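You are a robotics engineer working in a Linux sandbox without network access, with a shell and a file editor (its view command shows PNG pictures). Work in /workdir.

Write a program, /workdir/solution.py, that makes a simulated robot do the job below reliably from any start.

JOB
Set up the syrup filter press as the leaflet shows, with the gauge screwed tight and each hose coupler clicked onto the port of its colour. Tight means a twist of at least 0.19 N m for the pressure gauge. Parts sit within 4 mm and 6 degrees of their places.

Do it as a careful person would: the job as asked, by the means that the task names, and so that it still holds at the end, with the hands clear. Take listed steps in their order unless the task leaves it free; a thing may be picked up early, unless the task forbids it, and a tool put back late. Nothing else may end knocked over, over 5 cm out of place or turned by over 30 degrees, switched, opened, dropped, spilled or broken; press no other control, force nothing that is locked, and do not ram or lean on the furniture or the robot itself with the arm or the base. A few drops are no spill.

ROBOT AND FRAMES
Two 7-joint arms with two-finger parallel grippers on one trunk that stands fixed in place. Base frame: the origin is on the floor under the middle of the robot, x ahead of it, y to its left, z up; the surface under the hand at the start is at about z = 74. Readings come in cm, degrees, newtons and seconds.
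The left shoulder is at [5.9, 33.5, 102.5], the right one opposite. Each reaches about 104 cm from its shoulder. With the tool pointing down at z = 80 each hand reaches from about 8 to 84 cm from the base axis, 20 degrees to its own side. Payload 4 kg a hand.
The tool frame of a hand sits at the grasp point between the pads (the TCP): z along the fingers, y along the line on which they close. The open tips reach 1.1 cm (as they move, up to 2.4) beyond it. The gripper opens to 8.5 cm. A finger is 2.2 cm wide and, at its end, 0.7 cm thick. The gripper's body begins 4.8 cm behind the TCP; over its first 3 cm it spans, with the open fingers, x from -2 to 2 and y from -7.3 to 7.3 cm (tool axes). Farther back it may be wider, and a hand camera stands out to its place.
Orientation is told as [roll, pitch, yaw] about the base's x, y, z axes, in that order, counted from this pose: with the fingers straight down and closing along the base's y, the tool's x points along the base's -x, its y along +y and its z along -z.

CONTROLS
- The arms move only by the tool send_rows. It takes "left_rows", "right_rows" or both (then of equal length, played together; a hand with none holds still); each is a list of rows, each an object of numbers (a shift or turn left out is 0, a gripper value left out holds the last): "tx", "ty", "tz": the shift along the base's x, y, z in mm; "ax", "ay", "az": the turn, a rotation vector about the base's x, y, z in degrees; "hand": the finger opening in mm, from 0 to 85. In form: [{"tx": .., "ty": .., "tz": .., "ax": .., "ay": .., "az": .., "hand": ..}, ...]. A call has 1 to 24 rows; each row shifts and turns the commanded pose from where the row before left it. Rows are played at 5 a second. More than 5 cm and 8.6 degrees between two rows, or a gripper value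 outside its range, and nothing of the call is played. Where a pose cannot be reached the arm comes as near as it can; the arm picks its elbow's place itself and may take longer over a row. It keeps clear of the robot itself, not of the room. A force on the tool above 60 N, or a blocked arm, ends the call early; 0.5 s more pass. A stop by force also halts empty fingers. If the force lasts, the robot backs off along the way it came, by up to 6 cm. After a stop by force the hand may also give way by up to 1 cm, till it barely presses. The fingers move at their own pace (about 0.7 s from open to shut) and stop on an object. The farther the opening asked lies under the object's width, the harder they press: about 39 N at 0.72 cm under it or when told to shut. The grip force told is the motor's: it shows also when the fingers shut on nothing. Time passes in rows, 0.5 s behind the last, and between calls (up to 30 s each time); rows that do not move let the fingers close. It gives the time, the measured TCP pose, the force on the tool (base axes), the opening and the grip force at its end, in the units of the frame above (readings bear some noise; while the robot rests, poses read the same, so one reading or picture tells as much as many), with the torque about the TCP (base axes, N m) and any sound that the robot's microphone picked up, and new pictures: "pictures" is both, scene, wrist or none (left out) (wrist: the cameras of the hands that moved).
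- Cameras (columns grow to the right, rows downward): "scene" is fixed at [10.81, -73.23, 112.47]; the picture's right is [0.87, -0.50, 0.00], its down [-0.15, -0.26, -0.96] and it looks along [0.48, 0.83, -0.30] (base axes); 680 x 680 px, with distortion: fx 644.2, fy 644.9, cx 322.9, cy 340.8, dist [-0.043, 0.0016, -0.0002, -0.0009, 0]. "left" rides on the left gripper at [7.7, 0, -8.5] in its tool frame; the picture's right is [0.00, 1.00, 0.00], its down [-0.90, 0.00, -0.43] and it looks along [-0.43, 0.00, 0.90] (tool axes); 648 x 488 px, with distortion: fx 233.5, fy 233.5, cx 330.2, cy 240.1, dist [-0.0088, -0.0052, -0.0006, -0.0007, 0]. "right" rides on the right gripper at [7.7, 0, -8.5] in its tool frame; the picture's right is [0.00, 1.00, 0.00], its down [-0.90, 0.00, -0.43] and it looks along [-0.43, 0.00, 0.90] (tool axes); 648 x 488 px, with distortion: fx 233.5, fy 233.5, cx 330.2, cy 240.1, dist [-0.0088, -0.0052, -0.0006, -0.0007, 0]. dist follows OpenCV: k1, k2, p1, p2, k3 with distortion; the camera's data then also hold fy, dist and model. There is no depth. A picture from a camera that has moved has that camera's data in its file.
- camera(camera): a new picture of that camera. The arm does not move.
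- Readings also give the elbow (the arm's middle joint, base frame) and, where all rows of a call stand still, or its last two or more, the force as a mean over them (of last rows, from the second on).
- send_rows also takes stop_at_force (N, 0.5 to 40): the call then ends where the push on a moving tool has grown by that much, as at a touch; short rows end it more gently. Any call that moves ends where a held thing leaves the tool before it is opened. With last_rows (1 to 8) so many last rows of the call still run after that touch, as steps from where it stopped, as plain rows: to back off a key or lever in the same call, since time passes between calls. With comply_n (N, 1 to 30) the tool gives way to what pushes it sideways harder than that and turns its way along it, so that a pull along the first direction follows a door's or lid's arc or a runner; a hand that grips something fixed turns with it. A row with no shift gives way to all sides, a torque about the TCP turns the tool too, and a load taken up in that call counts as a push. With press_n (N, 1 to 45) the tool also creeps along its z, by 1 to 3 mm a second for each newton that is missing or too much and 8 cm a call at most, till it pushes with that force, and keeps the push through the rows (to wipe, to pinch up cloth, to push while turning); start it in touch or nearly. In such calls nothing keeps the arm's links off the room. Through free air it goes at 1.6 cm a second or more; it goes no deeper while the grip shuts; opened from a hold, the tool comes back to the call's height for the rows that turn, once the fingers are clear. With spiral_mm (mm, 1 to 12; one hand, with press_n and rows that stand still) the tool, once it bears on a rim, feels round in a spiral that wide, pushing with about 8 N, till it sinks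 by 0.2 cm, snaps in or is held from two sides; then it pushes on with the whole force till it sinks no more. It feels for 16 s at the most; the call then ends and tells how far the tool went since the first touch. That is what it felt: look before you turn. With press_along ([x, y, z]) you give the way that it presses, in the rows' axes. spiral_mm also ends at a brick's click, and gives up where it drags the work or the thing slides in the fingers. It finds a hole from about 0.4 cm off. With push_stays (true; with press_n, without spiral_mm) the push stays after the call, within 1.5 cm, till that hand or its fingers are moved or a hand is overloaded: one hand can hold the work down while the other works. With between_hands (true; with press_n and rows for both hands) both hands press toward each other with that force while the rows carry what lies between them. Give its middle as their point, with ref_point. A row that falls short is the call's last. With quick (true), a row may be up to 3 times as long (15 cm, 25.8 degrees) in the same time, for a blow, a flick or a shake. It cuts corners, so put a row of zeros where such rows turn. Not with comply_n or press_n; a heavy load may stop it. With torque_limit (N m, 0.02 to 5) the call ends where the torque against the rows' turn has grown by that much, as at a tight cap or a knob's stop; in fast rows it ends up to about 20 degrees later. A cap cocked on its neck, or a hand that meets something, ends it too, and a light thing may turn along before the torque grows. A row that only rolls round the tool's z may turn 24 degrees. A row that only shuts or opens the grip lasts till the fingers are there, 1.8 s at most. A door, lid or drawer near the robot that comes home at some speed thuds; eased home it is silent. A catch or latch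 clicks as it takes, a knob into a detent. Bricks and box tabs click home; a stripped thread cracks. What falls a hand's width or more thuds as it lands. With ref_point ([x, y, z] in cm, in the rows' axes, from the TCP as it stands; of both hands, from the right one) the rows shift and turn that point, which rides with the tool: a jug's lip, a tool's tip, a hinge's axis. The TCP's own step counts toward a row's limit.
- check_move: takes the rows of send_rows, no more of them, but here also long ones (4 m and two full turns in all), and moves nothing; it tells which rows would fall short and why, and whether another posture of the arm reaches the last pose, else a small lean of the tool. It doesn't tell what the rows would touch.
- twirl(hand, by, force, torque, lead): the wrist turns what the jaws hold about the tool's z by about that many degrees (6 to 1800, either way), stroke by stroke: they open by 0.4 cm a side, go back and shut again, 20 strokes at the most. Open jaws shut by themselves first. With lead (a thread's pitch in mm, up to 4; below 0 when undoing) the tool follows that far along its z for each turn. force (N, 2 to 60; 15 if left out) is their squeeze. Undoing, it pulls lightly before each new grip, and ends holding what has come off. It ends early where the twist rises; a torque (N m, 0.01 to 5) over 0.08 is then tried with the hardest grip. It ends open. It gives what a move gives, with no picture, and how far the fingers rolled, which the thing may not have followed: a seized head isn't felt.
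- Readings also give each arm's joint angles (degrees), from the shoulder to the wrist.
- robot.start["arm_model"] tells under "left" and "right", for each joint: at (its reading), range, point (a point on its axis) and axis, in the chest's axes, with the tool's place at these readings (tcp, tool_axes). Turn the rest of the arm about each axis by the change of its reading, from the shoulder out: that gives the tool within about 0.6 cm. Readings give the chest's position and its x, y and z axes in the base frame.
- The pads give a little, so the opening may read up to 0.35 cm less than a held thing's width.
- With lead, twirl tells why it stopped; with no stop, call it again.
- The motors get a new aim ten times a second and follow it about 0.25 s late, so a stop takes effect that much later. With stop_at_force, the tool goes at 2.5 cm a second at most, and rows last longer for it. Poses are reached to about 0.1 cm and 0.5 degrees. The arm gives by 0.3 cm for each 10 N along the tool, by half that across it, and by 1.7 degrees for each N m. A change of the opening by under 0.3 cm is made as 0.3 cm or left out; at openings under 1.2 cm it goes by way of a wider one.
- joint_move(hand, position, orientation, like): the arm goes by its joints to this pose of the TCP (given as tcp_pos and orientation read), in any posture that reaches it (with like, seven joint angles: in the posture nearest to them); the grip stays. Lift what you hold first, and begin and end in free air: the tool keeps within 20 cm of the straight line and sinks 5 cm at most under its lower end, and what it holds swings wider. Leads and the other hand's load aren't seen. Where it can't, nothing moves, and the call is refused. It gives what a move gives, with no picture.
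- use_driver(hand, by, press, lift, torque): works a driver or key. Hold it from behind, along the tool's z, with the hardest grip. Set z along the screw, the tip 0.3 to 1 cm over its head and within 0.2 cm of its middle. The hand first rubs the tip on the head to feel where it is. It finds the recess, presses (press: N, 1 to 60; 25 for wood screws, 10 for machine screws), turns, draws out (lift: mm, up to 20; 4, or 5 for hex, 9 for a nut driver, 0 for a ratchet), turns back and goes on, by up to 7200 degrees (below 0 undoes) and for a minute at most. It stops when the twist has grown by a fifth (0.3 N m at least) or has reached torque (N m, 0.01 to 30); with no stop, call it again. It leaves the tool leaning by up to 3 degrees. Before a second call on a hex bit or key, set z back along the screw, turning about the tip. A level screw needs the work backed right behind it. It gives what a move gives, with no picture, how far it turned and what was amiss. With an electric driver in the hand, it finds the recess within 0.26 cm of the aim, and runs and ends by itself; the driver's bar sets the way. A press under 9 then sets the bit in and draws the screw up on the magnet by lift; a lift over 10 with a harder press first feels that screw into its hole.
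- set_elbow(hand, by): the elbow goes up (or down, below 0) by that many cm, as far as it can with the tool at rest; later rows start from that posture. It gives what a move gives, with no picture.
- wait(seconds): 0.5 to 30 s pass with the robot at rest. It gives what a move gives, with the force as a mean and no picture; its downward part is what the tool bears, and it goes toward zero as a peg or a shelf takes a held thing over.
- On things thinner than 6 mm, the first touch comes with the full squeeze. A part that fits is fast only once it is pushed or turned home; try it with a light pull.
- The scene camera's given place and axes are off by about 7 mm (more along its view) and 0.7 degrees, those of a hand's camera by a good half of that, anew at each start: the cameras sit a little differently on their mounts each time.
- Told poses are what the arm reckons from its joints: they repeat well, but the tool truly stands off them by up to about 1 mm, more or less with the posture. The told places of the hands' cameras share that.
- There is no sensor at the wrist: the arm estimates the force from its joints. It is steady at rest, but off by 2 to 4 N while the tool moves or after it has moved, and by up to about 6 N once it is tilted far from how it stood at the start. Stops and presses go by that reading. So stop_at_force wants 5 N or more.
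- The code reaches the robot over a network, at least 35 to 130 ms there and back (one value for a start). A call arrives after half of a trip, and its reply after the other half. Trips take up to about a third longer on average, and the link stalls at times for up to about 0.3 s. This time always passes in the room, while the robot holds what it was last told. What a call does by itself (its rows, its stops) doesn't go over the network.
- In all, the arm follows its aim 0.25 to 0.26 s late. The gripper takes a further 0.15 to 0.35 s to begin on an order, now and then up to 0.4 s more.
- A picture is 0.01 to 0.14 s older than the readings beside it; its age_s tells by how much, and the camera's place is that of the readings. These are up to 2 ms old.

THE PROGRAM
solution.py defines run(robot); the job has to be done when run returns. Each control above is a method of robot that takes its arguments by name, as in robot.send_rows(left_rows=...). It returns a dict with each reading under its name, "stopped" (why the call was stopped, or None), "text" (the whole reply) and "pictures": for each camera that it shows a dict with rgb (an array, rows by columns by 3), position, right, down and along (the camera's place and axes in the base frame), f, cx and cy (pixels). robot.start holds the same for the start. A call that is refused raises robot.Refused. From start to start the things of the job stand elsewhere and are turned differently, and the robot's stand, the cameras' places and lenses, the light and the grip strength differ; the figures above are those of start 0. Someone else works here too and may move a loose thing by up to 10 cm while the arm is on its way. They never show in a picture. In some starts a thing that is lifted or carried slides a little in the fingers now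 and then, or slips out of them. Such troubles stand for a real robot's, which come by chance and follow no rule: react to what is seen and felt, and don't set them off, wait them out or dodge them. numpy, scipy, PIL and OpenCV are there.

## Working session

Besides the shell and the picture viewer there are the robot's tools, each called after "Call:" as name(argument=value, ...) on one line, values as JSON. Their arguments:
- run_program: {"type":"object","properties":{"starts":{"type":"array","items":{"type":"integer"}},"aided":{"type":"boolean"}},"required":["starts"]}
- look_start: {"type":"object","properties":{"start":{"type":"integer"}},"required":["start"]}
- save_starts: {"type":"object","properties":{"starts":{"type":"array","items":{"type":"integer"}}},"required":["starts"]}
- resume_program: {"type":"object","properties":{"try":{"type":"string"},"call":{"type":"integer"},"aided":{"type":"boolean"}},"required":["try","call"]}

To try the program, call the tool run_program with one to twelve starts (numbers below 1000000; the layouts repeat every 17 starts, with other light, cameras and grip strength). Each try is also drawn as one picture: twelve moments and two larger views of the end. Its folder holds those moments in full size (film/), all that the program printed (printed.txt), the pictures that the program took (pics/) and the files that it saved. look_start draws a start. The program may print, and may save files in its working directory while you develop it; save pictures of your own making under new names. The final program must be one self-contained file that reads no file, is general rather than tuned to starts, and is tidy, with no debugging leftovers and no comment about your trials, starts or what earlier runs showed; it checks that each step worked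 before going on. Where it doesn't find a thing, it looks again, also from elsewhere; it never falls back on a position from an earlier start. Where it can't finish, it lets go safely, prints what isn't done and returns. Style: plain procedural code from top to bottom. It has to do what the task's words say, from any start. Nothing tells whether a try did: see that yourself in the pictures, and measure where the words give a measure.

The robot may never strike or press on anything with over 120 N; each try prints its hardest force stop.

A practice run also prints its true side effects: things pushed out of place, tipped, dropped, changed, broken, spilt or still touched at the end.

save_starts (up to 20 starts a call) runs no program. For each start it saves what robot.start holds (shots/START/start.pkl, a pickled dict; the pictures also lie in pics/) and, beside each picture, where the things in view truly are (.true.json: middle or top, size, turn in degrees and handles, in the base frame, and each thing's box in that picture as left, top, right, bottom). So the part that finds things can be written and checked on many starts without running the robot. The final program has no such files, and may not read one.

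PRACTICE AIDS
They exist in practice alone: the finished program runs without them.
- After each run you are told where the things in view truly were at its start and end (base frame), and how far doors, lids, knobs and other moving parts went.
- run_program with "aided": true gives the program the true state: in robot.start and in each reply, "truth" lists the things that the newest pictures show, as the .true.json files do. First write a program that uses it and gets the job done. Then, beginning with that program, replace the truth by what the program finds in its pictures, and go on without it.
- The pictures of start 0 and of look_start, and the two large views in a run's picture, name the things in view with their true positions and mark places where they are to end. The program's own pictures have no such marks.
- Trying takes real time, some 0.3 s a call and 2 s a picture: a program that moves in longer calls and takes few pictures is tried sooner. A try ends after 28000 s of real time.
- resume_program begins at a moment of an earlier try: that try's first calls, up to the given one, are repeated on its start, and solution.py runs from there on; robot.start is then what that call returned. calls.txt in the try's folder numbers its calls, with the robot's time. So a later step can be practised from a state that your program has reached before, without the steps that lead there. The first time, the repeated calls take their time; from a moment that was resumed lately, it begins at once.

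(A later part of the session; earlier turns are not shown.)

Call:
run_program(starts=[0,1,2,3,4,5,6,8,9,10,12,14], aided=true)

```text
start 0: the program ran to its end; ended at 930 s after 405 calls; force stops 0; side effects: press plate0 was dropped, not set down; press frame3 was dropped, not set down; press frame1 was dropped, not set down; press frame2 was dropped, not set down; picture: runs/020_start0/film.png
truly, at the start (base frame, cm): filter press stand middle [54.9, 4.0, 87.5], turned -85.0 degrees; filter frame middle [48.2, 39.8, 80.6], turned -62.0 degrees; waffle plate middle [56.5, -16.6, 81.3], turned -82.0 degrees; filter frame middle [50.6, 35.4, 80.6], turned -62.0 degrees; waffle plate middle [57.2, -21.6, 81.3], turned -82.0 degrees; filter frame middle [52.9, 30.9, 80.6], turned -62.0 degrees; waffle plate middle [57.9, -26.5, 81.3], turned -82.0 degrees; filter frame middle [55.3, 26.5, 80.6], turned -62.0 degrees; end plate middle [45.8, 44.2, 81.3], turned -62.0 degrees; closing wedge middle [58.7, -31.5, 82.0], turned -82.0 degrees; pressure gauge middle [40.0, 14.1, 75.5], turned -29.0 degrees; hose coupler middle [39.5, 0.8, 75.1], turned 104.0 degrees; hose coupler middle [45.7, -26.5, 75.1], turned -92.0 degrees; press leaflet middle [74.6, 5.9, 95.3], turned -87.0 degrees; slotted holder middle [57.6, -24.0, 76.5], turned -82.0 degrees; slotted holder middle [50.6, 35.4, 76.5], turned -62.0 degrees
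truly, at the end (base frame, cm): filter press stand middle [54.9, 4.0, 87.5], turned -85.0 degrees; filter frame middle [55.4, -0.9, 81.8], turned -85.0 degrees; waffle plate middle [54.7, 7.0, 82.5], turned -85.0 degrees; filter frame middle [55.2, 2.2, 81.8], turned -85.0 degrees; waffle plate middle [55.0, 3.8, 82.5], turned -85.0 degrees; filter frame middle [54.8, 5.4, 81.8], turned -85.0 degrees; waffle plate middle [55.2, 0.6, 82.5], turned -85.0 degrees; filter frame middle [54.5, 8.6, 81.8], turned -85.0 degrees; end plate middle [55.5, -2.7, 82.5], turned -85.0 degrees; closing wedge middle [55.8, -4.7, 83.2], turned -85.0 degrees; pressure gauge middle [54.0, 14.2, 101.8], turned 20.0 degrees; hose coupler middle [48.8, 13.7, 87.7], turned 25.0 degrees; hose coupler middle [59.2, 14.7, 87.7], turned -85.0 degrees; slotted holder middle [50.6, 35.4, 76.5], turned -62.0 degrees

start 1: the program ran to its end; ended at 787 s after 320 calls; force stops 0; side effects: none; picture: runs/020_start1/film.png
truly, at the start (base frame, cm): filter press stand middle [48.1, 4.2, 87.5], turned -80.0 degrees; filter frame middle [57.5, 42.3, 80.6], turned -115.0 degrees; waffle plate middle [54.3, -18.3, 81.3], turned -86.0 degrees; filter frame middle [55.4, 37.8, 80.6], turned -115.0 degrees; waffle plate middle [54.6, -23.3, 81.3], turned -86.0 degrees; filter frame middle [53.3, 33.3, 80.6], turned -115.0 degrees; waffle plate middle [54.9, -28.3, 81.3], turned -86.0 degrees; filter frame middle [51.1, 28.8, 80.6], turned -115.0 degrees; end plate middle [59.7, 46.8, 81.3], turned -115.0 degrees; closing wedge middle [55.3, -33.3, 82.0], turned -86.0 degrees; pressure gauge middle [39.2, 36.7, 75.5], turned -151.0 degrees; hose coupler middle [41.4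, -17.0, 75.1], turned -180.0 degrees; hose coupler middle [38.0, -21.6, 75.1], turned 16.0 degrees; press leaflet middle [73.1, 4.5, 95.3], turned -88.0 degrees; slotted holder middle [55.4, 37.8, 76.5], turned -115.0 degrees; slotted holder middle [54.8, -25.8, 76.5], turned -86.0 degrees
truly, at the end (base frame, cm): filter press stand middle [48.1, 4.2, 87.5], turned -80.0 degrees; filter frame middle [57.6, 42.3, 80.6], turned -115.0 degrees; waffle plate middle [47.6, 7.2, 82.5], turned -80.0 degrees; filter frame middle [40.2, 22.8, 75.0], turned 93.0 degrees; waffle plate middle [48.2, 4.0, 82.5], turned -80.0 degrees; filter frame middle [47.9, 5.6, 81.8], turned -80.0 degrees; waffle plate middle [54.9, -28.3, 81.3], turned -86.0 degrees; filter frame middle [47.3, 8.8, 81.8], turned -80.0 degrees; end plate middle [59.7, 46.8, 81.3], turned -115.0 degrees; closing wedge middle [55.3, -33.3, 82.0], turned -86.0 degrees; pressure gauge middle [39.2, 36.7, 75.5], turned -151.0 degrees; hose coupler middle [41.4, -17.0, 75.1], turned -180.0 degrees; hose coupler middle [38.0, -21.6, 75.1], turned 16.0 degrees; slotted holder middle [55.4, 37.8, 76.5], turned -115.0 degrees; slotted holder middle [54.8, -25.8, 76.5], turned -86.0 degrees

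start 2: the program ran to its end; ended at 1100 s after 438 calls; force stops 0; side effects: press end is still touched; picture: runs/020_start2/film.png
truly, at the start (base frame, cm): filter press stand middle [51.3, 1.8, 87.5], turned -90.0 degrees; filter frame middle [48.9, 39.7, 80.6], turned -103.0 degrees; waffle plate middle [50.6, -21.3, 81.3], turned -119.0 degrees; filter frame middle [47.8, 34.9, 80.6], turned -103.0 degrees; waffle plate middle [48.2, -25.7, 81.3], turned -119.0 degrees; filter frame middle [46.6, 30.0, 80.6], turned -103.0 degrees; waffle plate middle [45.8, -30.0, 81.3], turned -119.0 degrees; filter frame middle [45.5, 25.1, 80.6], turned -103.0 degrees; end plate middle [50.0, 44.6, 81.3], turned -103.0 degrees; closing wedge middle [43.4, -34.4, 82.0], turned -119.0 degrees; pressure gauge middle [38.4, 14.4, 75.5], turned -153.0 degrees; hose coupler middle [40.5, -45.2, 75.1], turned -74.0 degrees; hose coupler middle [34.1, -22.0, 75.1], turned -26.0 degrees; press leaflet middle [72.0, -4.3, 95.3], turned -97.0 degrees; slotted holder middle [47.0, -27.8, 76.5], turned -119.0 degrees; slotted holder middle [47.8, 34.9, 76.5], turned -103.0 degrees
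truly, at the end (base frame, cm): filter press stand middle [51.3, 1.8, 87.5], turned -90.0 degrees; filter frame middle [51.4, -3.3, 81.8], turned -90.0 degrees; waffle plate middle [51.2, 4.9, 82.5], turned -90.0 degrees; filter frame middle [51.3, 0.0, 81.8], turned 90.0 degrees; waffle plate middle [51.3, 1.6, 82.5], turned -90.0 degrees; filter frame middle [51.4, 3.2, 81.8], turned 90.0 degrees; waffle plate middle [51.4, -1.6, 82.5], turned -90.0 degrees; filter frame middle [51.2, 6.5, 81.8], turned -90.0 degrees; end plate middle [23.4, -7.4, 73.0], turned -86.0 degrees; closing wedge middle [43.4, -34.4, 82.0], turned -119.0 degrees; pressure gauge middle [38.4, 14.4, 75.5], turned -153.0 degrees; hose coupler middle [40.5, -45.2, 75.1], turned -74.0 degrees; hose coupler middle [34.1, -22.0, 75.1], turned -26.0 degrees; slotted holder middle [47.8, 34.9, 76.5], turned -103.0 degrees; slotted holder middle [47.0, -27.9, 76.5], turned -119.0 degrees

start 3: the program ran to its end; ended at 718 s after 292 calls; force stops 0; side effects: none; picture: runs/020_start3/film.png
truly, at the start (base frame, cm): filter press stand middle [48.2, 3.0, 87.5], turned -94.0 degrees; filter frame middle [64.1, 38.1, 80.6], turned -120.0 degrees; waffle plate middle [54.7, -25.9, 81.3], turned -120.0 degrees; filter frame middle [61.6, 33.7, 80.6], turned -120.0 degrees; waffle plate middle [52.2, -30.2, 81.3], turned -120.0 degrees; filter frame middle [59.1, 29.4, 80.6], turned -120.0 degrees; waffle plate middle [49.7, -34.5, 81.3], turned -120.0 degrees; filter frame middle [56.6, 25.0, 80.6], turned -120.0 degrees; end plate middle [66.5, 42.4, 81.3], turned -120.0 degrees; closing wedge middle [47.1, -38.8, 82.0], turned -120.0 degrees; pressure gauge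 middle [35.8, -13.6, 75.5], turned -35.0 degrees; hose coupler middle [43.9, -15.5, 75.1], turned 47.0 degrees; hose coupler middle [37.0, -27.0, 75.1], turned 64.0 degrees; slotted holder middle [50.9, -32.3, 76.5], turned -120.0 degrees; press leaflet middle [74.0, -0.9, 95.3], turned -97.0 degrees; slotted holder middle [61.6, 33.7, 76.5], turned -120.0 degrees
truly, at the end (base frame, cm): filter press stand middle [48.2, 3.0, 87.5], turned -94.0 degrees; filter frame middle [64.1, 38.1, 80.6], turned -120.0 degrees; waffle plate middle [48.5, 6.0, 82.5], turned -94.0 degrees; filter frame middle [41.6, 32.7, 75.0], turned 45.0 degrees; waffle plate middle [48.1, 2.8, 82.5], turned -94.0 degrees; filter frame middle [48.3, 4.4, 81.8], turned -94.0 degrees; waffle plate middle [49.7, -34.5, 81.3], turned -120.0 degrees; filter frame middle [48.6, 7.6, 81.8], turned -94.0 degrees; end plate middle [66.5, 42.4, 81.3], turned -120.0 degrees; closing wedge middle [47.1, -38.8, 82.0], turned -120.0 degrees; pressure gauge middle [35.8, -13.6, 75.5], turned -35.0 degrees; hose coupler middle [43.9, -15.5, 75.1], turned 47.0 degrees; hose coupler middle [37.0, -27.0, 75.1], turned 64.0 degrees; slotted holder middle [50.9, -32.3, 76.5], turned -120.0 degrees

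start 4: the program ran to its end; ended at 1153 s after 530 calls; force stops 0; side effects: none; picture: runs/020_start4/film.png
truly, at the start (base frame, cm): filter press stand middle [67.6, 4.9, 87.5], turned 112.0 degrees; filter frame middle [76.3, 42.9, 80.6], turned -95.0 degrees; waffle plate middle [72.7, -20.7, 81.3], turned -95.0 degrees; filter frame middle [76.0, 37.9, 80.6], turned -95.0 degrees; waffle plate middle [72.3, -25.7, 81.3], turned -95.0 degrees; filter frame middle [75.6, 32.9, 80.6], turned -95.0 degrees; waffle plate middle [71.8, -30.7, 81.3], turned -95.0 degrees; filter frame middle [75.2, 27.9, 80.6], turned -95.0 degrees; end plate middle [76.7, 47.8, 81.3], turned -95.0 degrees; closing wedge middle [71.4, -35.6, 82.0], turned -95.0 degrees; pressure gauge middle [63.2, 36.7, 75.5], turned -105.0 degrees; hose coupler middle [56.4, -36.9, 75.1], turned -94.0 degrees; hose coupler middle [57.8, -21.8, 75.1], turned 133.0 degrees; slotted holder middle [72.1, -28.2, 76.5], turned -95.0 degrees
truly, at the end (base frame, cm): filter press stand middle [67.6, 4.9, 87.5], turned 112.0 degrees; filter frame middle [65.7, 9.5, 81.8], turned 112.0 degrees; waffle plate middle [68.8, 2.1, 82.5], turned -68.0 degrees; filter frame middle [66.9, 6.5, 81.8], turned 112.0 degrees; waffle plate middle [67.6, 5.1, 82.5], turned -68.0 degrees; filter frame middle [68.1, 3.5, 81.8], turned -68.0 degrees; waffle plate middle [66.4, 8.0, 82.5], turned -68.0 degrees; filter frame middle [69.4, 0.6, 81.8], turned -68.0 degrees; end plate middle [64.9, 11.2, 82.5], turned 112.0 degrees; closing wedge middle [64.3, 13.1, 83.2], turned -68.0 degrees; pressure gauge middle [71.5, -4.6, 101.8], turned -162.0 degrees; hose coupler middle [76.3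, -2.6, 87.7], turned -98.0 degrees; hose coupler middle [66.7, -6.6, 87.7], turned -83.0 degrees

start 5: the program ran to its end; ended at 567 s after 248 calls; force stops 0; side effects: none; picture: runs/020_start5/film.png
truly, at the start (base frame, cm): filter press stand middle [44.5, -6.6, 87.5], turned -93.0 degrees; filter frame middle [53.1, 29.4, 80.6], turned -114.0 degrees; waffle plate middle [49.6, -35.0, 81.3], turned -119.0 degrees; filter frame middle [51.0, 24.8, 80.6], turned -114.0 degrees; waffle plate middle [47.1, -39.3, 81.3], turned -119.0 degrees; filter frame middle [49.0, 20.2, 80.6], turned -114.0 degrees; waffle plate middle [44.7, -43.7, 81.3], turned -119.0 degrees; filter frame middle [47.0, 15.6, 80.6], turned -114.0 degrees; end plate middle [55.1, 33.9, 81.3], turned -114.0 degrees; closing wedge middle [42.3, -48.1, 82.0], turned -119.0 degrees; pressure gauge middle [31.6, -4.0, 75.5], turned 140.0 degrees; hose coupler middle [28.6, -19.8, 75.1], turned 180.0 degrees; hose coupler middle [51.6, -23.0, 75.1], turned 175.0 degrees; slotted holder middle [45.9, -41.5, 76.5], turned -119.0 degrees; press leaflet middle [65.1, -8.7, 95.3], turned -93.0 degrees; slotted holder middle [51.0, 24.8, 76.5], turned -114.0 degrees
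truly, at the end (base frame, cm): filter press stand middle [44.5, -6.6, 87.5], turned -93.0 degrees; filter frame middle [53.1, 29.4, 80.6], turned -114.0 degrees; waffle plate middle [44.7, -3.6, 82.5], turned -93.0 degrees; filter frame middle [50.6, 24.9, 80.6], turned -114.0 degrees; waffle plate middle [41.5, -20.6, 80.4], turned -91.0 degrees; filter frame middle [44.5, -5.2, 81.8], turned 87.0 degrees; waffle plate middle [44.7, -43.7, 81.3], turned -119.0 degrees; filter frame middle [44.8, -1.9, 81.8], turned -93.0 degrees; end plate middle [55.1, 33.9, 81.3], turned -114.0 degrees; closing wedge middle [42.3, -48.1, 82.0], turned -119.0 degrees; pressure gauge middle [31.6, -4.0, 75.5], turned 140.0 degrees; hose coupler middle [28.6, -19.8, 75.1], turned 180.0 degrees; hose coupler middle [51.6, -23.0, 75.2], turned 175.0 degrees; slotted holder middle [45.9, -41.5, 76.5], turned -119.0 degrees; slotted holder middle [51.0, 24.8, 76.5], turned -114.0 degrees

start 6: the program ran to its end; ended at 1759 s after 1028 calls; force stops 0; side effects: none; picture: runs/020_start6/film.png
truly, at the start (base frame, cm): filter press stand middle [46.8, 4.5, 87.5], turned -88.0 degrees; filter frame middle [50.7, 40.4, 80.6], turned -120.0 degrees; waffle plate middle [51.0, -24.5, 81.3], turned -69.0 degrees; filter frame middle [48.2, 36.1, 80.6], turned -120.0 degrees; waffle plate middle [52.8, -29.2, 81.3], turned -69.0 degrees; filter frame middle [45.7, 31.8, 80.6], turned -120.0 degrees; waffle plate middle [54.5, -33.8, 81.3], turned -69.0 degrees; filter frame middle [43.1, 27.5, 80.6], turned -120.0 degrees; end plate middle [53.3, 44.7, 81.3], turned -120.0 degrees; closing wedge middle [56.3, -38.5, 82.0], turned -69.0 degrees; pressure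 gauge middle [37.5, -13.5, 75.5], turned 112.0 degrees; hose coupler middle [56.0, -15.5, 75.1], turned 97.0 degrees; hose coupler middle [39.8, -20.6, 75.1], turned 102.0 degrees; slotted holder middle [53.6, -31.5, 76.5], turned -69.0 degrees; press leaflet middle [69.2, 2.0, 95.3], turned -93.0 degrees; slotted holder middle [48.2, 36.1, 76.5], turned -120.0 degrees
truly, at the end (base frame, cm): filter press stand middle [46.8, 4.5, 87.5], turned -88.0 degrees; filter frame middle [47.0, -0.4, 81.8], turned 92.0 degrees; waffle plate middle [46.7, 7.6, 82.5], turned -88.0 degrees; filter frame middle [46.9, 2.8, 81.8], turned -88.0 degrees; waffle plate middle [46.9, 4.4, 82.5], turned -88.0 degrees; filter frame middle [46.7, 6.0, 81.8], turned -88.0 degrees; waffle plate middle [46.9, 1.2, 82.5], turned -88.0 degrees; filter frame middle [46.5, 9.2, 81.8], turned -88.0 degrees; end plate middle [47.1, -2.2, 82.5], turned 92.0 degrees; closing wedge middle [47.2, -4.2, 83.2], turned -88.0 degrees; pressure gauge middle [37.5, -13.5, 75.5], turned 112.0 degrees; hose coupler middle [41.2, 14.6, 87.7], turned 57.0 degrees; hose coupler middle [39.5, -21.4, 75.1], turned -167.0 degrees; slotted holder middle [48.2, 36.1, 76.5], turned -120.0 degrees

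start 8: the program ran to its end; ended at 1083 s after 468 calls; force stops 0; side effects: press frame2 was dropped, not set down; press frame1 was dropped, not set down; press plate0 was dropped, not set down; press plate1 was dropped, not set down; picture: runs/020_start8/film.png
truly, at the start (base frame, cm): filter press stand middle [44.0, 12.9, 87.5], turned 90.0 degrees; filter frame middle [47.0, 47.0, 80.6], turned -91.0 degrees; waffle plate middle [45.6, -15.6, 81.3], turned -69.0 degrees; filter frame middle [46.9, 42.0, 80.6], turned -91.0 degrees; waffle plate middle [47.4, -20.2, 81.3], turned -69.0 degrees; filter frame middle [46.8, 37.0, 80.6], turned -91.0 degrees; waffle plate middle [49.2, -24.9, 81.3], turned -69.0 degrees; filter frame middle [46.7, 32.0, 80.6], turned -91.0 degrees; end plate middle [47.1, 52.0, 81.3], turned -91.0 degrees; closing wedge middle [50.9, -29.6, 82.0], turned -69.0 degrees; pressure gauge middle [32.5, 41.5, 75.5], turned 99.0 degrees; hose coupler middle [32.0, -13.6, 75.1], turned 18.0 degrees; hose coupler middle [30.2, 1.2, 75.1], turned 55.0 degrees; press leaflet middle [66.3, 11.5, 95.3], turned -90.0 degrees; slotted holder middle [48.3, -22.6, 76.5], turned -69.0 degrees; slotted holder middle [46.9, 42.0, 76.5], turned -91.0 degrees
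truly, at the end (base frame, cm): filter press stand middle [44.0, 12.9, 87.5], turned 90.0 degrees; filter frame middle [44.0, 17.9, 81.8], turned -90.0 degrees; waffle plate middle [44.0, 9.8, 82.5], turned -90.0 degrees; filter frame middle [44.0, 14.6, 81.8], turned 90.0 degrees; waffle plate middle [44.0, 13.0, 82.5], turned -90.0 degrees; filter frame middle [44.1, 11.4, 81.8], turned -90.0 degrees; waffle plate middle [44.1, 16.3, 82.5], turned -90.0 degrees; filter frame middle [44.0, 8.2, 81.8], turned -90.0 degrees; end plate middle [44.1, 19.7, 82.5], turned -90.0 degrees; closing wedge middle [44.2, 21.7, 83.2], turned -90.0 degrees; pressure gauge middle [43.9, 2.6, 101.8], turned 139.0 degrees; hose coupler middle [49.1, 2.6, 87.7], turned -59.0 degrees; hose coupler middle [38.7, 2.7, 87.7], turned -135.0 degrees; slotted holder middle [48.3, -22.6, 76.5], turned -69.0 degrees

start 9: the program ran to its end; ended at 530 s after 193 calls; force stops 0; side effects: none; picture: runs/020_start9/film.png
truly, at the start (base frame, cm): filter press stand middle [40.1, 9.2, 87.5], turned 107.0 degrees; filter frame middle [48.1, 50.5, 80.6], turned -118.0 degrees; waffle plate middle [45.6, -11.9, 81.3], turned -73.0 degrees; filter frame middle [45.7, 46.1, 80.6], turned -118.0 degrees; waffle plate middle [47.1, -16.7, 81.3], turned -73.0 degrees; filter frame middle [43.4, 41.7, 80.6], turned -118.0 degrees; waffle plate middle [48.5, -21.4, 81.3], turned -73.0 degrees; filter frame middle [41.1, 37.3, 80.6], turned -118.0 degrees; end plate middle [50.4, 55.0, 81.3], turned -118.0 degrees; closing wedge middle [49.9, -26.2, 82.0], turned -73.0 degrees; pressure gauge middle [29.9, 49.1, 75.5], turned -25.0 degrees; hose coupler middle [28.8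, -20.1, 75.1], turned -46.0 degrees; hose coupler middle [33.5, -31.6, 75.1], turned -11.0 degrees; slotted holder middle [47.8, -19.1, 76.5], turned -73.0 degrees; press leaflet middle [65.2, 8.8, 95.3], turned -91.0 degrees
truly, at the end (base frame, cm): filter press stand middle [40.1, 9.2, 87.5], turned 107.0 degrees; filter frame middle [48.1, 50.5, 80.6], turned -118.0 degrees; waffle plate middle [45.6, -11.9, 81.3], turned -73.0 degrees; filter frame middle [45.7, 46.1, 80.6], turned -118.0 degrees; waffle plate middle [47.1, -16.7, 81.3], turned -73.0 degrees; filter frame middle [43.4, 41.7, 80.6], turned -118.0 degrees; waffle plate middle [48.5, -21.4, 81.3], turned -73.0 degrees; filter frame middle [48.0, 26.8, 75.8], turned 24.0 degrees; end plate middle [50.4, 55.0, 81.3], turned -118.0 degrees; closing wedge middle [49.9, -26.2, 82.0], turned -73.0 degrees; pressure gauge middle [29.9, 49.1, 75.5], turned -25.0 degrees; hose coupler middle [28.8, -20.1, 75.1], turned -46.0 degrees; hose coupler middle [33.5, -31.6, 75.1], turned -11.0 degrees; slotted holder middle [45.7, 46.1, 76.5], turned -118.0 degrees; slotted holder middle [47.8, -19.1, 76.5], turned -73.0 degrees

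start 10: the program ran to its end; ended at 1219 s after 524 calls; force stops 0; side effects: none; picture: runs/020_start10/film.png
truly, at the start (base frame, cm): filter press stand middle [41.8, 2.6, 87.5], turned 76.0 degrees; filter frame middle [47.0, 36.9, 80.6], turned -119.0 degrees; waffle plate middle [46.1, -20.5, 81.3], turned -83.0 degrees; filter frame middle [44.6, 32.5, 80.6], turned -119.0 degrees; waffle plate middle [46.7, -25.5, 81.3], turned -83.0 degrees; filter frame middle [42.2, 28.1, 80.6], turned -119.0 degrees; waffle plate middle [47.3, -30.5, 81.3], turned -83.0 degrees; filter frame middle [39.8, 23.7, 80.6], turned -119.0 degrees; end plate middle [49.4, 41.2, 81.3], turned -119.0 degrees; closing wedge middle [48.0, -35.4, 82.0], turned -83.0 degrees; pressure gauge middle [57.1, 51.2, 75.5], turned -26.0 degrees; hose coupler middle [32.1, -42.0, 75.1], turned 175.0 degrees; hose coupler middle [26.2, -21.7, 75.1], turned 146.0 degrees; press leaflet middle [67.2, 3.6, 95.3], turned -94.0 degrees; slotted holder middle [47.0, -28.0, 76.5], turned -83.0 degrees
truly, at the end (base frame, cm): filter press stand middle [41.8, 2.6, 87.5], turned 76.0 degrees; filter frame middle [43.0, 7.4, 81.8], turned -104.0 degrees; waffle plate middle [41.0, -0.4, 82.5], turned -104.0 degrees; filter frame middle [42.1, 4.3, 81.8], turned -104.0 degrees; waffle plate middle [41.7, 2.7, 82.5], turned -104.0 degrees; filter frame middle [41.5, 1.2, 81.8], turned -104.0 degrees; waffle plate middle [42.6, 5.8, 82.5], turned -104.0 degrees; filter frame middle [40.7, -1.9, 81.8], turned -104.0 degrees; end plate middle [43.4, 9.2, 82.5], turned -104.0 degrees; closing wedge middle [44.0, 11.2, 83.2], turned -104.0 degrees; pressure gauge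 middle [39.3, -7.4, 101.8], turned -38.0 degrees; hose coupler middle [44.4, -8.6, 87.7], turned 58.0 degrees; hose coupler middle [34.3, -6.1, 87.7], turned -97.0 degrees; slotted holder middle [44.5, 32.6, 76.5], turned -119.0 degrees; slotted holder middle [47.0, -28.0, 76.5], turned -83.0 degrees
truly, parts that move: mud room door turns from 0 (shut) to 135 (open) degrees: 100 at the start, 100 to 100 on the way, 100 at the end

start 12: the program ran to its end; ended at 862 s after 717 calls; force stops 0; side effects: none; picture: runs/020_start12/film.png
truly, at the start (base frame, cm): filter press stand middle [67.9, 0.5, 87.5], turned -87.0 degrees; filter frame middle [69.2, 40.2, 80.6], turned -67.0 degrees; waffle plate middle [66.3, -23.5, 81.3], turned -66.0 degrees; filter frame middle [71.2, 35.6, 80.6], turned -67.0 degrees; waffle plate middle [68.3, -28.1, 81.3], turned -66.0 degrees; filter frame middle [73.2, 31.0, 80.6], turned -67.0 degrees; waffle plate middle [70.3, -32.7, 81.3], turned -66.0 degrees; filter frame middle [75.1, 26.4, 80.6], turned -67.0 degrees; end plate middle [67.3, 44.8, 81.3], turned -67.0 degrees; closing wedge middle [72.3, -37.3, 82.0], turned -66.0 degrees; pressure gauge middle [55.9, 19.4, 75.5], turned 122.0 degrees; hose coupler middle [80.8, -17.3, 75.1], turned 86.0 degrees; hose coupler middle [55.0, -2.5, 75.1], turned -44.0 degrees; slotted holder middle [69.3, -30.4, 76.5], turned -66.0 degrees
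truly, at the end (base frame, cm): filter press stand middle [67.9, 0.5, 87.5], turned -87.0 degrees; filter frame middle [69.2, 40.2, 80.6], turned -67.0 degrees; waffle plate middle [67.0, -23.3, 81.3], turned -66.0 degrees; filter frame middle [71.2, 35.6, 80.6], turned -67.0 degrees; waffle plate middle [68.3, -28.1, 81.3], turned -66.0 degrees; filter frame middle [73.3, 31.0, 80.6], turned -67.0 degrees; waffle plate middle [70.3, -32.7, 81.3], turned -66.0 degrees; filter frame middle [67.7, 5.1, 81.8], turned -87.0 degrees; end plate middle [67.3, 44.8, 81.3], turned -67.0 degrees; closing wedge middle [72.3, -37.3, 82.0], turned -66.0 degrees; pressure gauge middle [55.9, 19.4, 75.5], turned 122.0 degrees; hose coupler middle [80.8, -17.3, 75.1], turned 86.0 degrees; hose coupler middle [55.0, -2.5, 75.1], turned -44.0 degrees

start 14: the program ran to its end; ended at 1119 s after 805 calls; force stops 0; side effects: press frame1 was dropped, not set down; press frame3 was dropped, not set down; press frame2 was dropped, not set down; picture: runs/020_start14/film.png
truly, at the start (base frame, cm): filter press stand middle [51.0, 7.4, 87.5], turned -93.0 degrees; filter frame middle [43.1, 41.7, 80.6], turned -61.0 degrees; waffle plate middle [49.0, -19.1, 81.3], turned -93.0 degrees; filter frame middle [45.5, 37.3, 80.6], turned -61.0 degrees; waffle plate middle [48.8, -24.1, 81.3], turned -93.0 degrees; filter frame middle [47.9, 32.9, 80.6], turned -61.0 degrees; waffle plate middle [48.6, -29.1, 81.3], turned -93.0 degrees; filter frame middle [50.3, 28.5, 80.6], turned -61.0 degrees; end plate middle [40.7, 46.0, 81.3], turned -61.0 degrees; closing wedge middle [48.4, -34.0, 82.0], turned -93.0 degrees; pressure gauge middle [37.6, 11.6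, 75.5], turned 47.0 degrees; hose coupler middle [50.9, -10.6, 75.1], turned -24.0 degrees; hose coupler middle [38.3, -1.8, 75.1], turned 74.0 degrees; slotted holder middle [48.7, -26.6, 76.5], turned -93.0 degrees; press leaflet middle [73.4, 1.8, 95.3], turned -89.0 degrees; slotted holder middle [45.5, 37.3, 76.5], turned -61.0 degrees
truly, at the end (base frame, cm): filter press stand middle [51.0, 7.4, 87.5], turned -93.0 degrees; filter frame middle [43.1, 41.6, 80.6], turned -61.0 degrees; waffle plate middle [51.2, 10.4, 82.5], turned -93.0 degrees; filter frame middle [51.1, 5.6, 81.8], turned -93.0 degrees; waffle plate middle [51.0, 7.2, 82.5], turned -93.0 degrees; filter frame middle [51.2, 8.8, 81.8], turned 87.0 degrees; waffle plate middle [45.5, -28.7, 81.3], turned -93.0 degrees; filter frame middle [51.3, 12.0, 81.8], turned 87.0 degrees; end plate middle [40.6, 46.0, 81.3], turned -61.0 degrees; closing wedge middle [48.3, -33.9, 82.0], turned -93.0 degrees; pressure gauge middle [37.6, 11.6, 75.5], turned 47.0 degrees; hose coupler middle [50.9, -10.6, 75.1], turned -24.0 degrees; hose coupler middle [38.3, -1.8, 75.1], turned 74.0 degrees; slotted holder middle [45.5, 37.3, 76.5], turned -61.0 degrees; slotted holder middle [48.7, -26.5, 76.5], turned -93.0 degrees
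```

```bash
cd /workdir && for s in 1 3 9 5; do echo == $s; ./pr 020_start$s 'DROPPED|located|AGAIN|PLAN|Not done|left the tool|NOTE' 170 | awk '/DROPPED/{buf=""} {buf=buf"\n"$0} END{print buf}' | head -14; done
```

```text
== 1

DROPPED frame 9 15 [56.41, 24.72, 101.91]
located frame [ 40.28  22.82  74.96  87.95 -11.79 -98.14] edge 0.69 col 0.82 err [ 0.08  0.02 -0.04] true yaw 93.0 tilt 90
AGAIN frame
located frame [ 40.26  22.85  75.02  88.37 -11.69 -97.33] edge 0.71 col 1.0 err [0.06 0.05 0.02] true yaw 93.0 tilt 90
AGAIN frame
located frame [ 40.26  22.8   74.94  88.22 -11.89 -98.67] edge 0.69 col 0.83 err [ 0.06 -0.   -0.06] true yaw 93.0 tilt 90
AGAIN frame
located frame [ 40.26  22.8   74.99  89.09 -11.72 -97.65] edge 0.73 col 0.85 err [ 0.06 -0.   -0.01] true yaw 93.0 tilt 90
AGAIN frame
located frame [ 40.27  22.79  74.99  89.33 -11.85 -97.4 ] edge 0.73 col 0.84 err [ 0.07 -0.01 -0.01] true yaw 93.0 tilt 90
AGAIN frame
located frame [ 40.27  22.81  74.99  88.77 -11.75 -97.48] edge 0.73 col 0.78 err [ 0.07  0.01 -0.01] true yaw 93.0 tilt 90
AGAIN frame
== 3

DROPPED frame 9 15 [63.46, 23.01, 104.73]
located frame [ 41.61  32.69  74.94 -50.69  73.43  35.1 ] edge 0.76 col 0.7 err [ 0.01 -0.01 -0.06] true yaw 45.0 tilt 90
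AGAIN frame
located frame [ 41.62  32.68  74.99 -50.58  72.53  34.59] edge 0.76 col 0.63 err [ 0.02 -0.02 -0.01] true yaw 45.0 tilt 90
AGAIN frame
located frame [ 41.6   32.68  74.98 -50.56  72.79  35.02] edge 0.74 col 0.82 err [ 0.   -0.02 -0.02] true yaw 45.0 tilt 90
AGAIN frame
located frame [ 41.62  32.67  74.97 -50.67  72.76  34.59] edge 0.75 col 0.66 err [ 0.02 -0.03 -0.03] true yaw 45.0 tilt 90
AGAIN frame
located frame [ 41.62  32.68  75.   -50.71  72.96  35.05] edge 0.75 col 0.85 err [ 0.02 -0.02 -0.  ] true yaw 45.0 tilt 90
AGAIN frame
located frame [ 41.63  32.67  74.96 -50.5   72.71  35.04] edge 0.73 col 1.0 err [ 0.03 -0.03 -0.04] true yaw 45.0 tilt 90
AGAIN frame
== 9

DROPPED frame 11 24 [46.38, 19.44, 101.37]
located frame [ 47.91  26.78  75.82 -39.29  87.42  24.67] edge 0.64 col 1.0 err [-0.09 -0.02  0.02] true yaw 24.0 tilt 98
AGAIN frame
located frame [ 47.95  26.8   75.73 -39.01  87.18  23.94] edge 0.68 col 1.0 err [-0.05 -0.   -0.07] true yaw 24.0 tilt 98
AGAIN frame
located frame [ 47.91  26.8   75.72 -39.26  86.91  24.45] edge 0.66 col 1.0 err [-0.09 -0.   -0.08] true yaw 24.0 tilt 98
AGAIN frame
located frame [ 47.95  26.81  75.76 -39.    87.09  23.94] edge 0.68 col 1.0 err [-0.05  0.01 -0.04] true yaw 24.0 tilt 98
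AGAIN frame
located frame [ 47.91  26.8   75.73 -39.44  87.19  24.56] edge 0.66 col 1.0 err [-0.09  0.   -0.07] true yaw 24.0 tilt 98
AGAIN frame
located frame [ 47.94  26.8   75.83 -39.38  88.03  24.13] edge 0.68 col 1.0 err [-0.06  0.    0.03] true yaw 24.0 tilt 98
AGAIN frame
== 5

DROPPED waffle 12 23 [45.37, -20.87, 101.88]
located waffle [   6.21  -33.78   79.28   11.4   -31.39 -160.07] edge 0.36 col 0.88 err [-35.29 -13.18  -1.12] true yaw -91.0 tilt 16
located waffle [   4.27  -34.17   80.95   81.44  -28.5  -177.17] edge 0.12 col 0.78 err [-37.23 -13.57   0.55] true yaw -91.0 tilt 16
located waffle [ 41.39 -18.49  84.27 137.55   3.47 -86.09] edge 0.0 col 0.71 err [-0.11  2.11  3.87] true yaw -91.0 tilt 16
located waffle [  4.23 -34.39  81.05  88.37 -13.49  15.86] edge 0.11 col 1.0 err [-37.27 -13.79   0.65] true yaw -91.0 tilt 16
located waffle [ 41.52 -20.09  80.52  -5.44   0.16 -91.45] edge 0.57 col 1.0 err [0.02 0.51 0.12] true yaw -91.0 tilt 16
located waffle [  45.13  -14.56   80.88    5.32 -106.   -141.  ] edge 0.33 col 1.0 err [3.63 6.04 0.48] true yaw -91.0 tilt 16
located waffle [  6.33 -34.63  81.05  93.38 -10.82   9.27] edge 0.14 col 1.0 err [-35.17 -14.03   0.65] true yaw -91.0 tilt 16
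Not done: waffle, frame, waffle, frame, end plate, wedge, red coupler, green coupler, gauge
```

```bash
cd /workdir && for s in 2 6 12 14; do echo == $s; ./pr 020_start$s 'DROPPED|located|AGAIN|PLAN|Not done|left the tool|NOTE' 170 | awk '/DROPPED/{buf=""} {buf=buf"\n"$0} END{print buf}' | head -24; done
```

```text
== 2

DROPPED end plate 11 18 [45.3, -6.22, 101.87]
located end plate [  55.55   -4.91   80.33  -19.15 -128.28  162.08] edge 0.3 col 1.0 err [32.65  2.59  7.13] true yaw -87.0 tilt 149
located end plate [  66.2   -19.5    88.78  -82.73   16.13 -159.25] edge 0.0 col 0.71 err [ 43.2  -12.1   15.58] true yaw -87.0 tilt 148
located end plate [  50.8    -5.12   81.54 -111.74  -10.82  108.35] edge 0.3 col 1.0 err [27.8   2.28  8.44] true yaw -87.0 tilt 148
located end plate [  50.15   -5.07   81.6  -114.54   -4.3   110.6 ] edge 0.31 col 1.0 err [26.95  2.33  8.6 ] true yaw -86.0 tilt 146
located end plate [ 49.91  -7.    75.98  -0.17 -91.32 173.21] edge 0.15 col 1.0 err [26.61  0.4   2.98] true yaw -86.0 tilt 145
Not done: end plate, wedge, red coupler, green coupler, gauge
== 6

DROPPED waffle 20 24 [47.0, 2.96, 101.86]
located waffle [ 45.55   3.09  88.26  -3.03 -19.14 -87.77] edge 0.72 col 1.0 err [-0.05 -0.01 -0.04] true yaw -88.0 tilt 19
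AGAIN waffle
PLAN waffle l3.0/0:0.6
PLAN frame l3.0/0:0.5
PLAN waffle r3.0/0:0.7
PLAN frame l3.0/0:0.6
PLAN end plate l3.0/0:0.5
PLAN wedge r3.0/0:0.2
PLAN red coupler l1.1/-88g:3.9
AGAIN red coupler
PLAN red coupler l2.3/90g:2.3
AGAIN red coupler
PLAN red coupler l2.3/-70:1.2
PLAN green coupler l2.3/-80:1.2
AGAIN green coupler
PLAN green coupler l2.3/-80:1.2
AGAIN green coupler
PLAN green coupler l2.3/-80:1.2
AGAIN green coupler
PLAN green coupler l2.3/-80:1.2
AGAIN green coupler
PLAN green coupler l2.3/-80:1.2
== 12

DROPPED waffle 3 6 [65.71, -23.65, 95.18]
located waffle [ 66.76 -23.25  81.21   0.04  -0.14 -66.96] edge 0.76 col 0.88 err [-0.04  0.05 -0.09] true yaw -67.0 tilt 0
AGAIN waffle
PLAN waffle r1.2/20:1.3
located waffle [ 66.75 -23.28  81.23  -0.3   -0.17 -66.97] edge 0.76 col 0.86 err [-0.05  0.02 -0.07] true yaw -67.0 tilt 0
AGAIN waffle
PLAN waffle r1.2/20:1.3
located waffle [ 66.83 -23.35  81.31  -0.05  -0.04 -66.41] edge 0.72 col 1.0 err [0.03 0.05 0.01] true yaw -66.0 tilt 0
AGAIN waffle
PLAN waffle r1.2/20:1.3
located waffle [ 66.74 -23.39  81.22  -0.15  -0.09 -66.45] edge 0.76 col 0.87 err [-0.06  0.01 -0.08] true yaw -66.0 tilt 0
AGAIN waffle
PLAN waffle r1.2/20:1.3
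located waffle [ 66.77 -23.34  81.22   0.03  -0.18 -66.07] edge 0.75 col 0.86 err [-0.03  0.06 -0.08] true yaw -66.0 tilt 0
AGAIN waffle
PLAN waffle r1.2/20:1.3
located waffle [ 66.8  -23.28  81.22  -0.01  -0.1  -66.09] edge 0.77 col 0.86 err [ 0.    0.02 -0.08] true yaw -66.0 tilt 0
AGAIN waffle
PLAN waffle r1.2/20:1.3
located waffle [ 66.9  -23.27  81.22   0.03  -0.11 -66.24] edge 0.78 col 0.89 err [ 0.    0.03 -0.08] true yaw -66.0 tilt 0
AGAIN waffle
PLAN waffle r1.2/20:1.3
located waffle [ 66.91 -23.23  81.22  -0.01  -0.13 -66.31] edge 0.77 col 0.87 err [ 0.01  0.07 -0.08] true yaw -66.0 tilt 0
== 14

DROPPED waffle 2 6 [48.55, -29.81, 92.8]
located waffle [ 45.42 -28.94  81.36  -0.06  -0.01 -92.72] edge 0.71 col 0.91 err [ 0.02 -0.04  0.06] true yaw -93.0 tilt 0
AGAIN waffle
PLAN waffle r3.0/0:0.7
located waffle [ 45.4  -28.84  81.35   0.64  -0.22 -92.37] edge 0.68 col 0.98 err [0.1  0.06 0.05] true yaw -92.0 tilt 0
AGAIN waffle
PLAN waffle r3.0/0:0.7
located waffle [ 45.34 -28.82  81.36   0.37  -0.19 -92.7 ] edge 0.68 col 1.0 err [ 0.04 -0.02  0.06] true yaw -93.0 tilt 0
AGAIN waffle
PLAN waffle r3.0/0:0.7
located waffle [ 45.36 -28.77  81.34   0.21  -0.03 -92.69] edge 0.7 col 0.94 err [0.06 0.03 0.04] true yaw -93.0 tilt 0
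AGAIN waffle
PLAN waffle r3.0/0:0.7
located waffle [ 45.38 -28.77  81.35   0.25  -0.14 -92.71] edge 0.7 col 1.0 err [0.08 0.03 0.05] true yaw -93.0 tilt 0
AGAIN waffle
PLAN waffle r3.0/0:0.7
located waffle [ 45.44 -28.79  81.37   0.19  -0.16 -92.77] edge 0.69 col 0.96 err [0.04 0.01 0.07] true yaw -93.0 tilt 0
AGAIN waffle
PLAN waffle r3.0/0:0.7
located waffle [ 45.42 -28.74  81.37   0.19  -0.15 -92.75] edge 0.7 col 1.0 err [0.02 0.06 0.07] true yaw -93.0 tilt 0
AGAIN waffle
PLAN waffle r3.0/0:0.7
located waffle [ 45.43 -28.75  81.34   0.22  -0.15 -92.76] edge 0.71 col 0.94 err [0.03 0.05 0.04] true yaw -93.0 tilt 0
```

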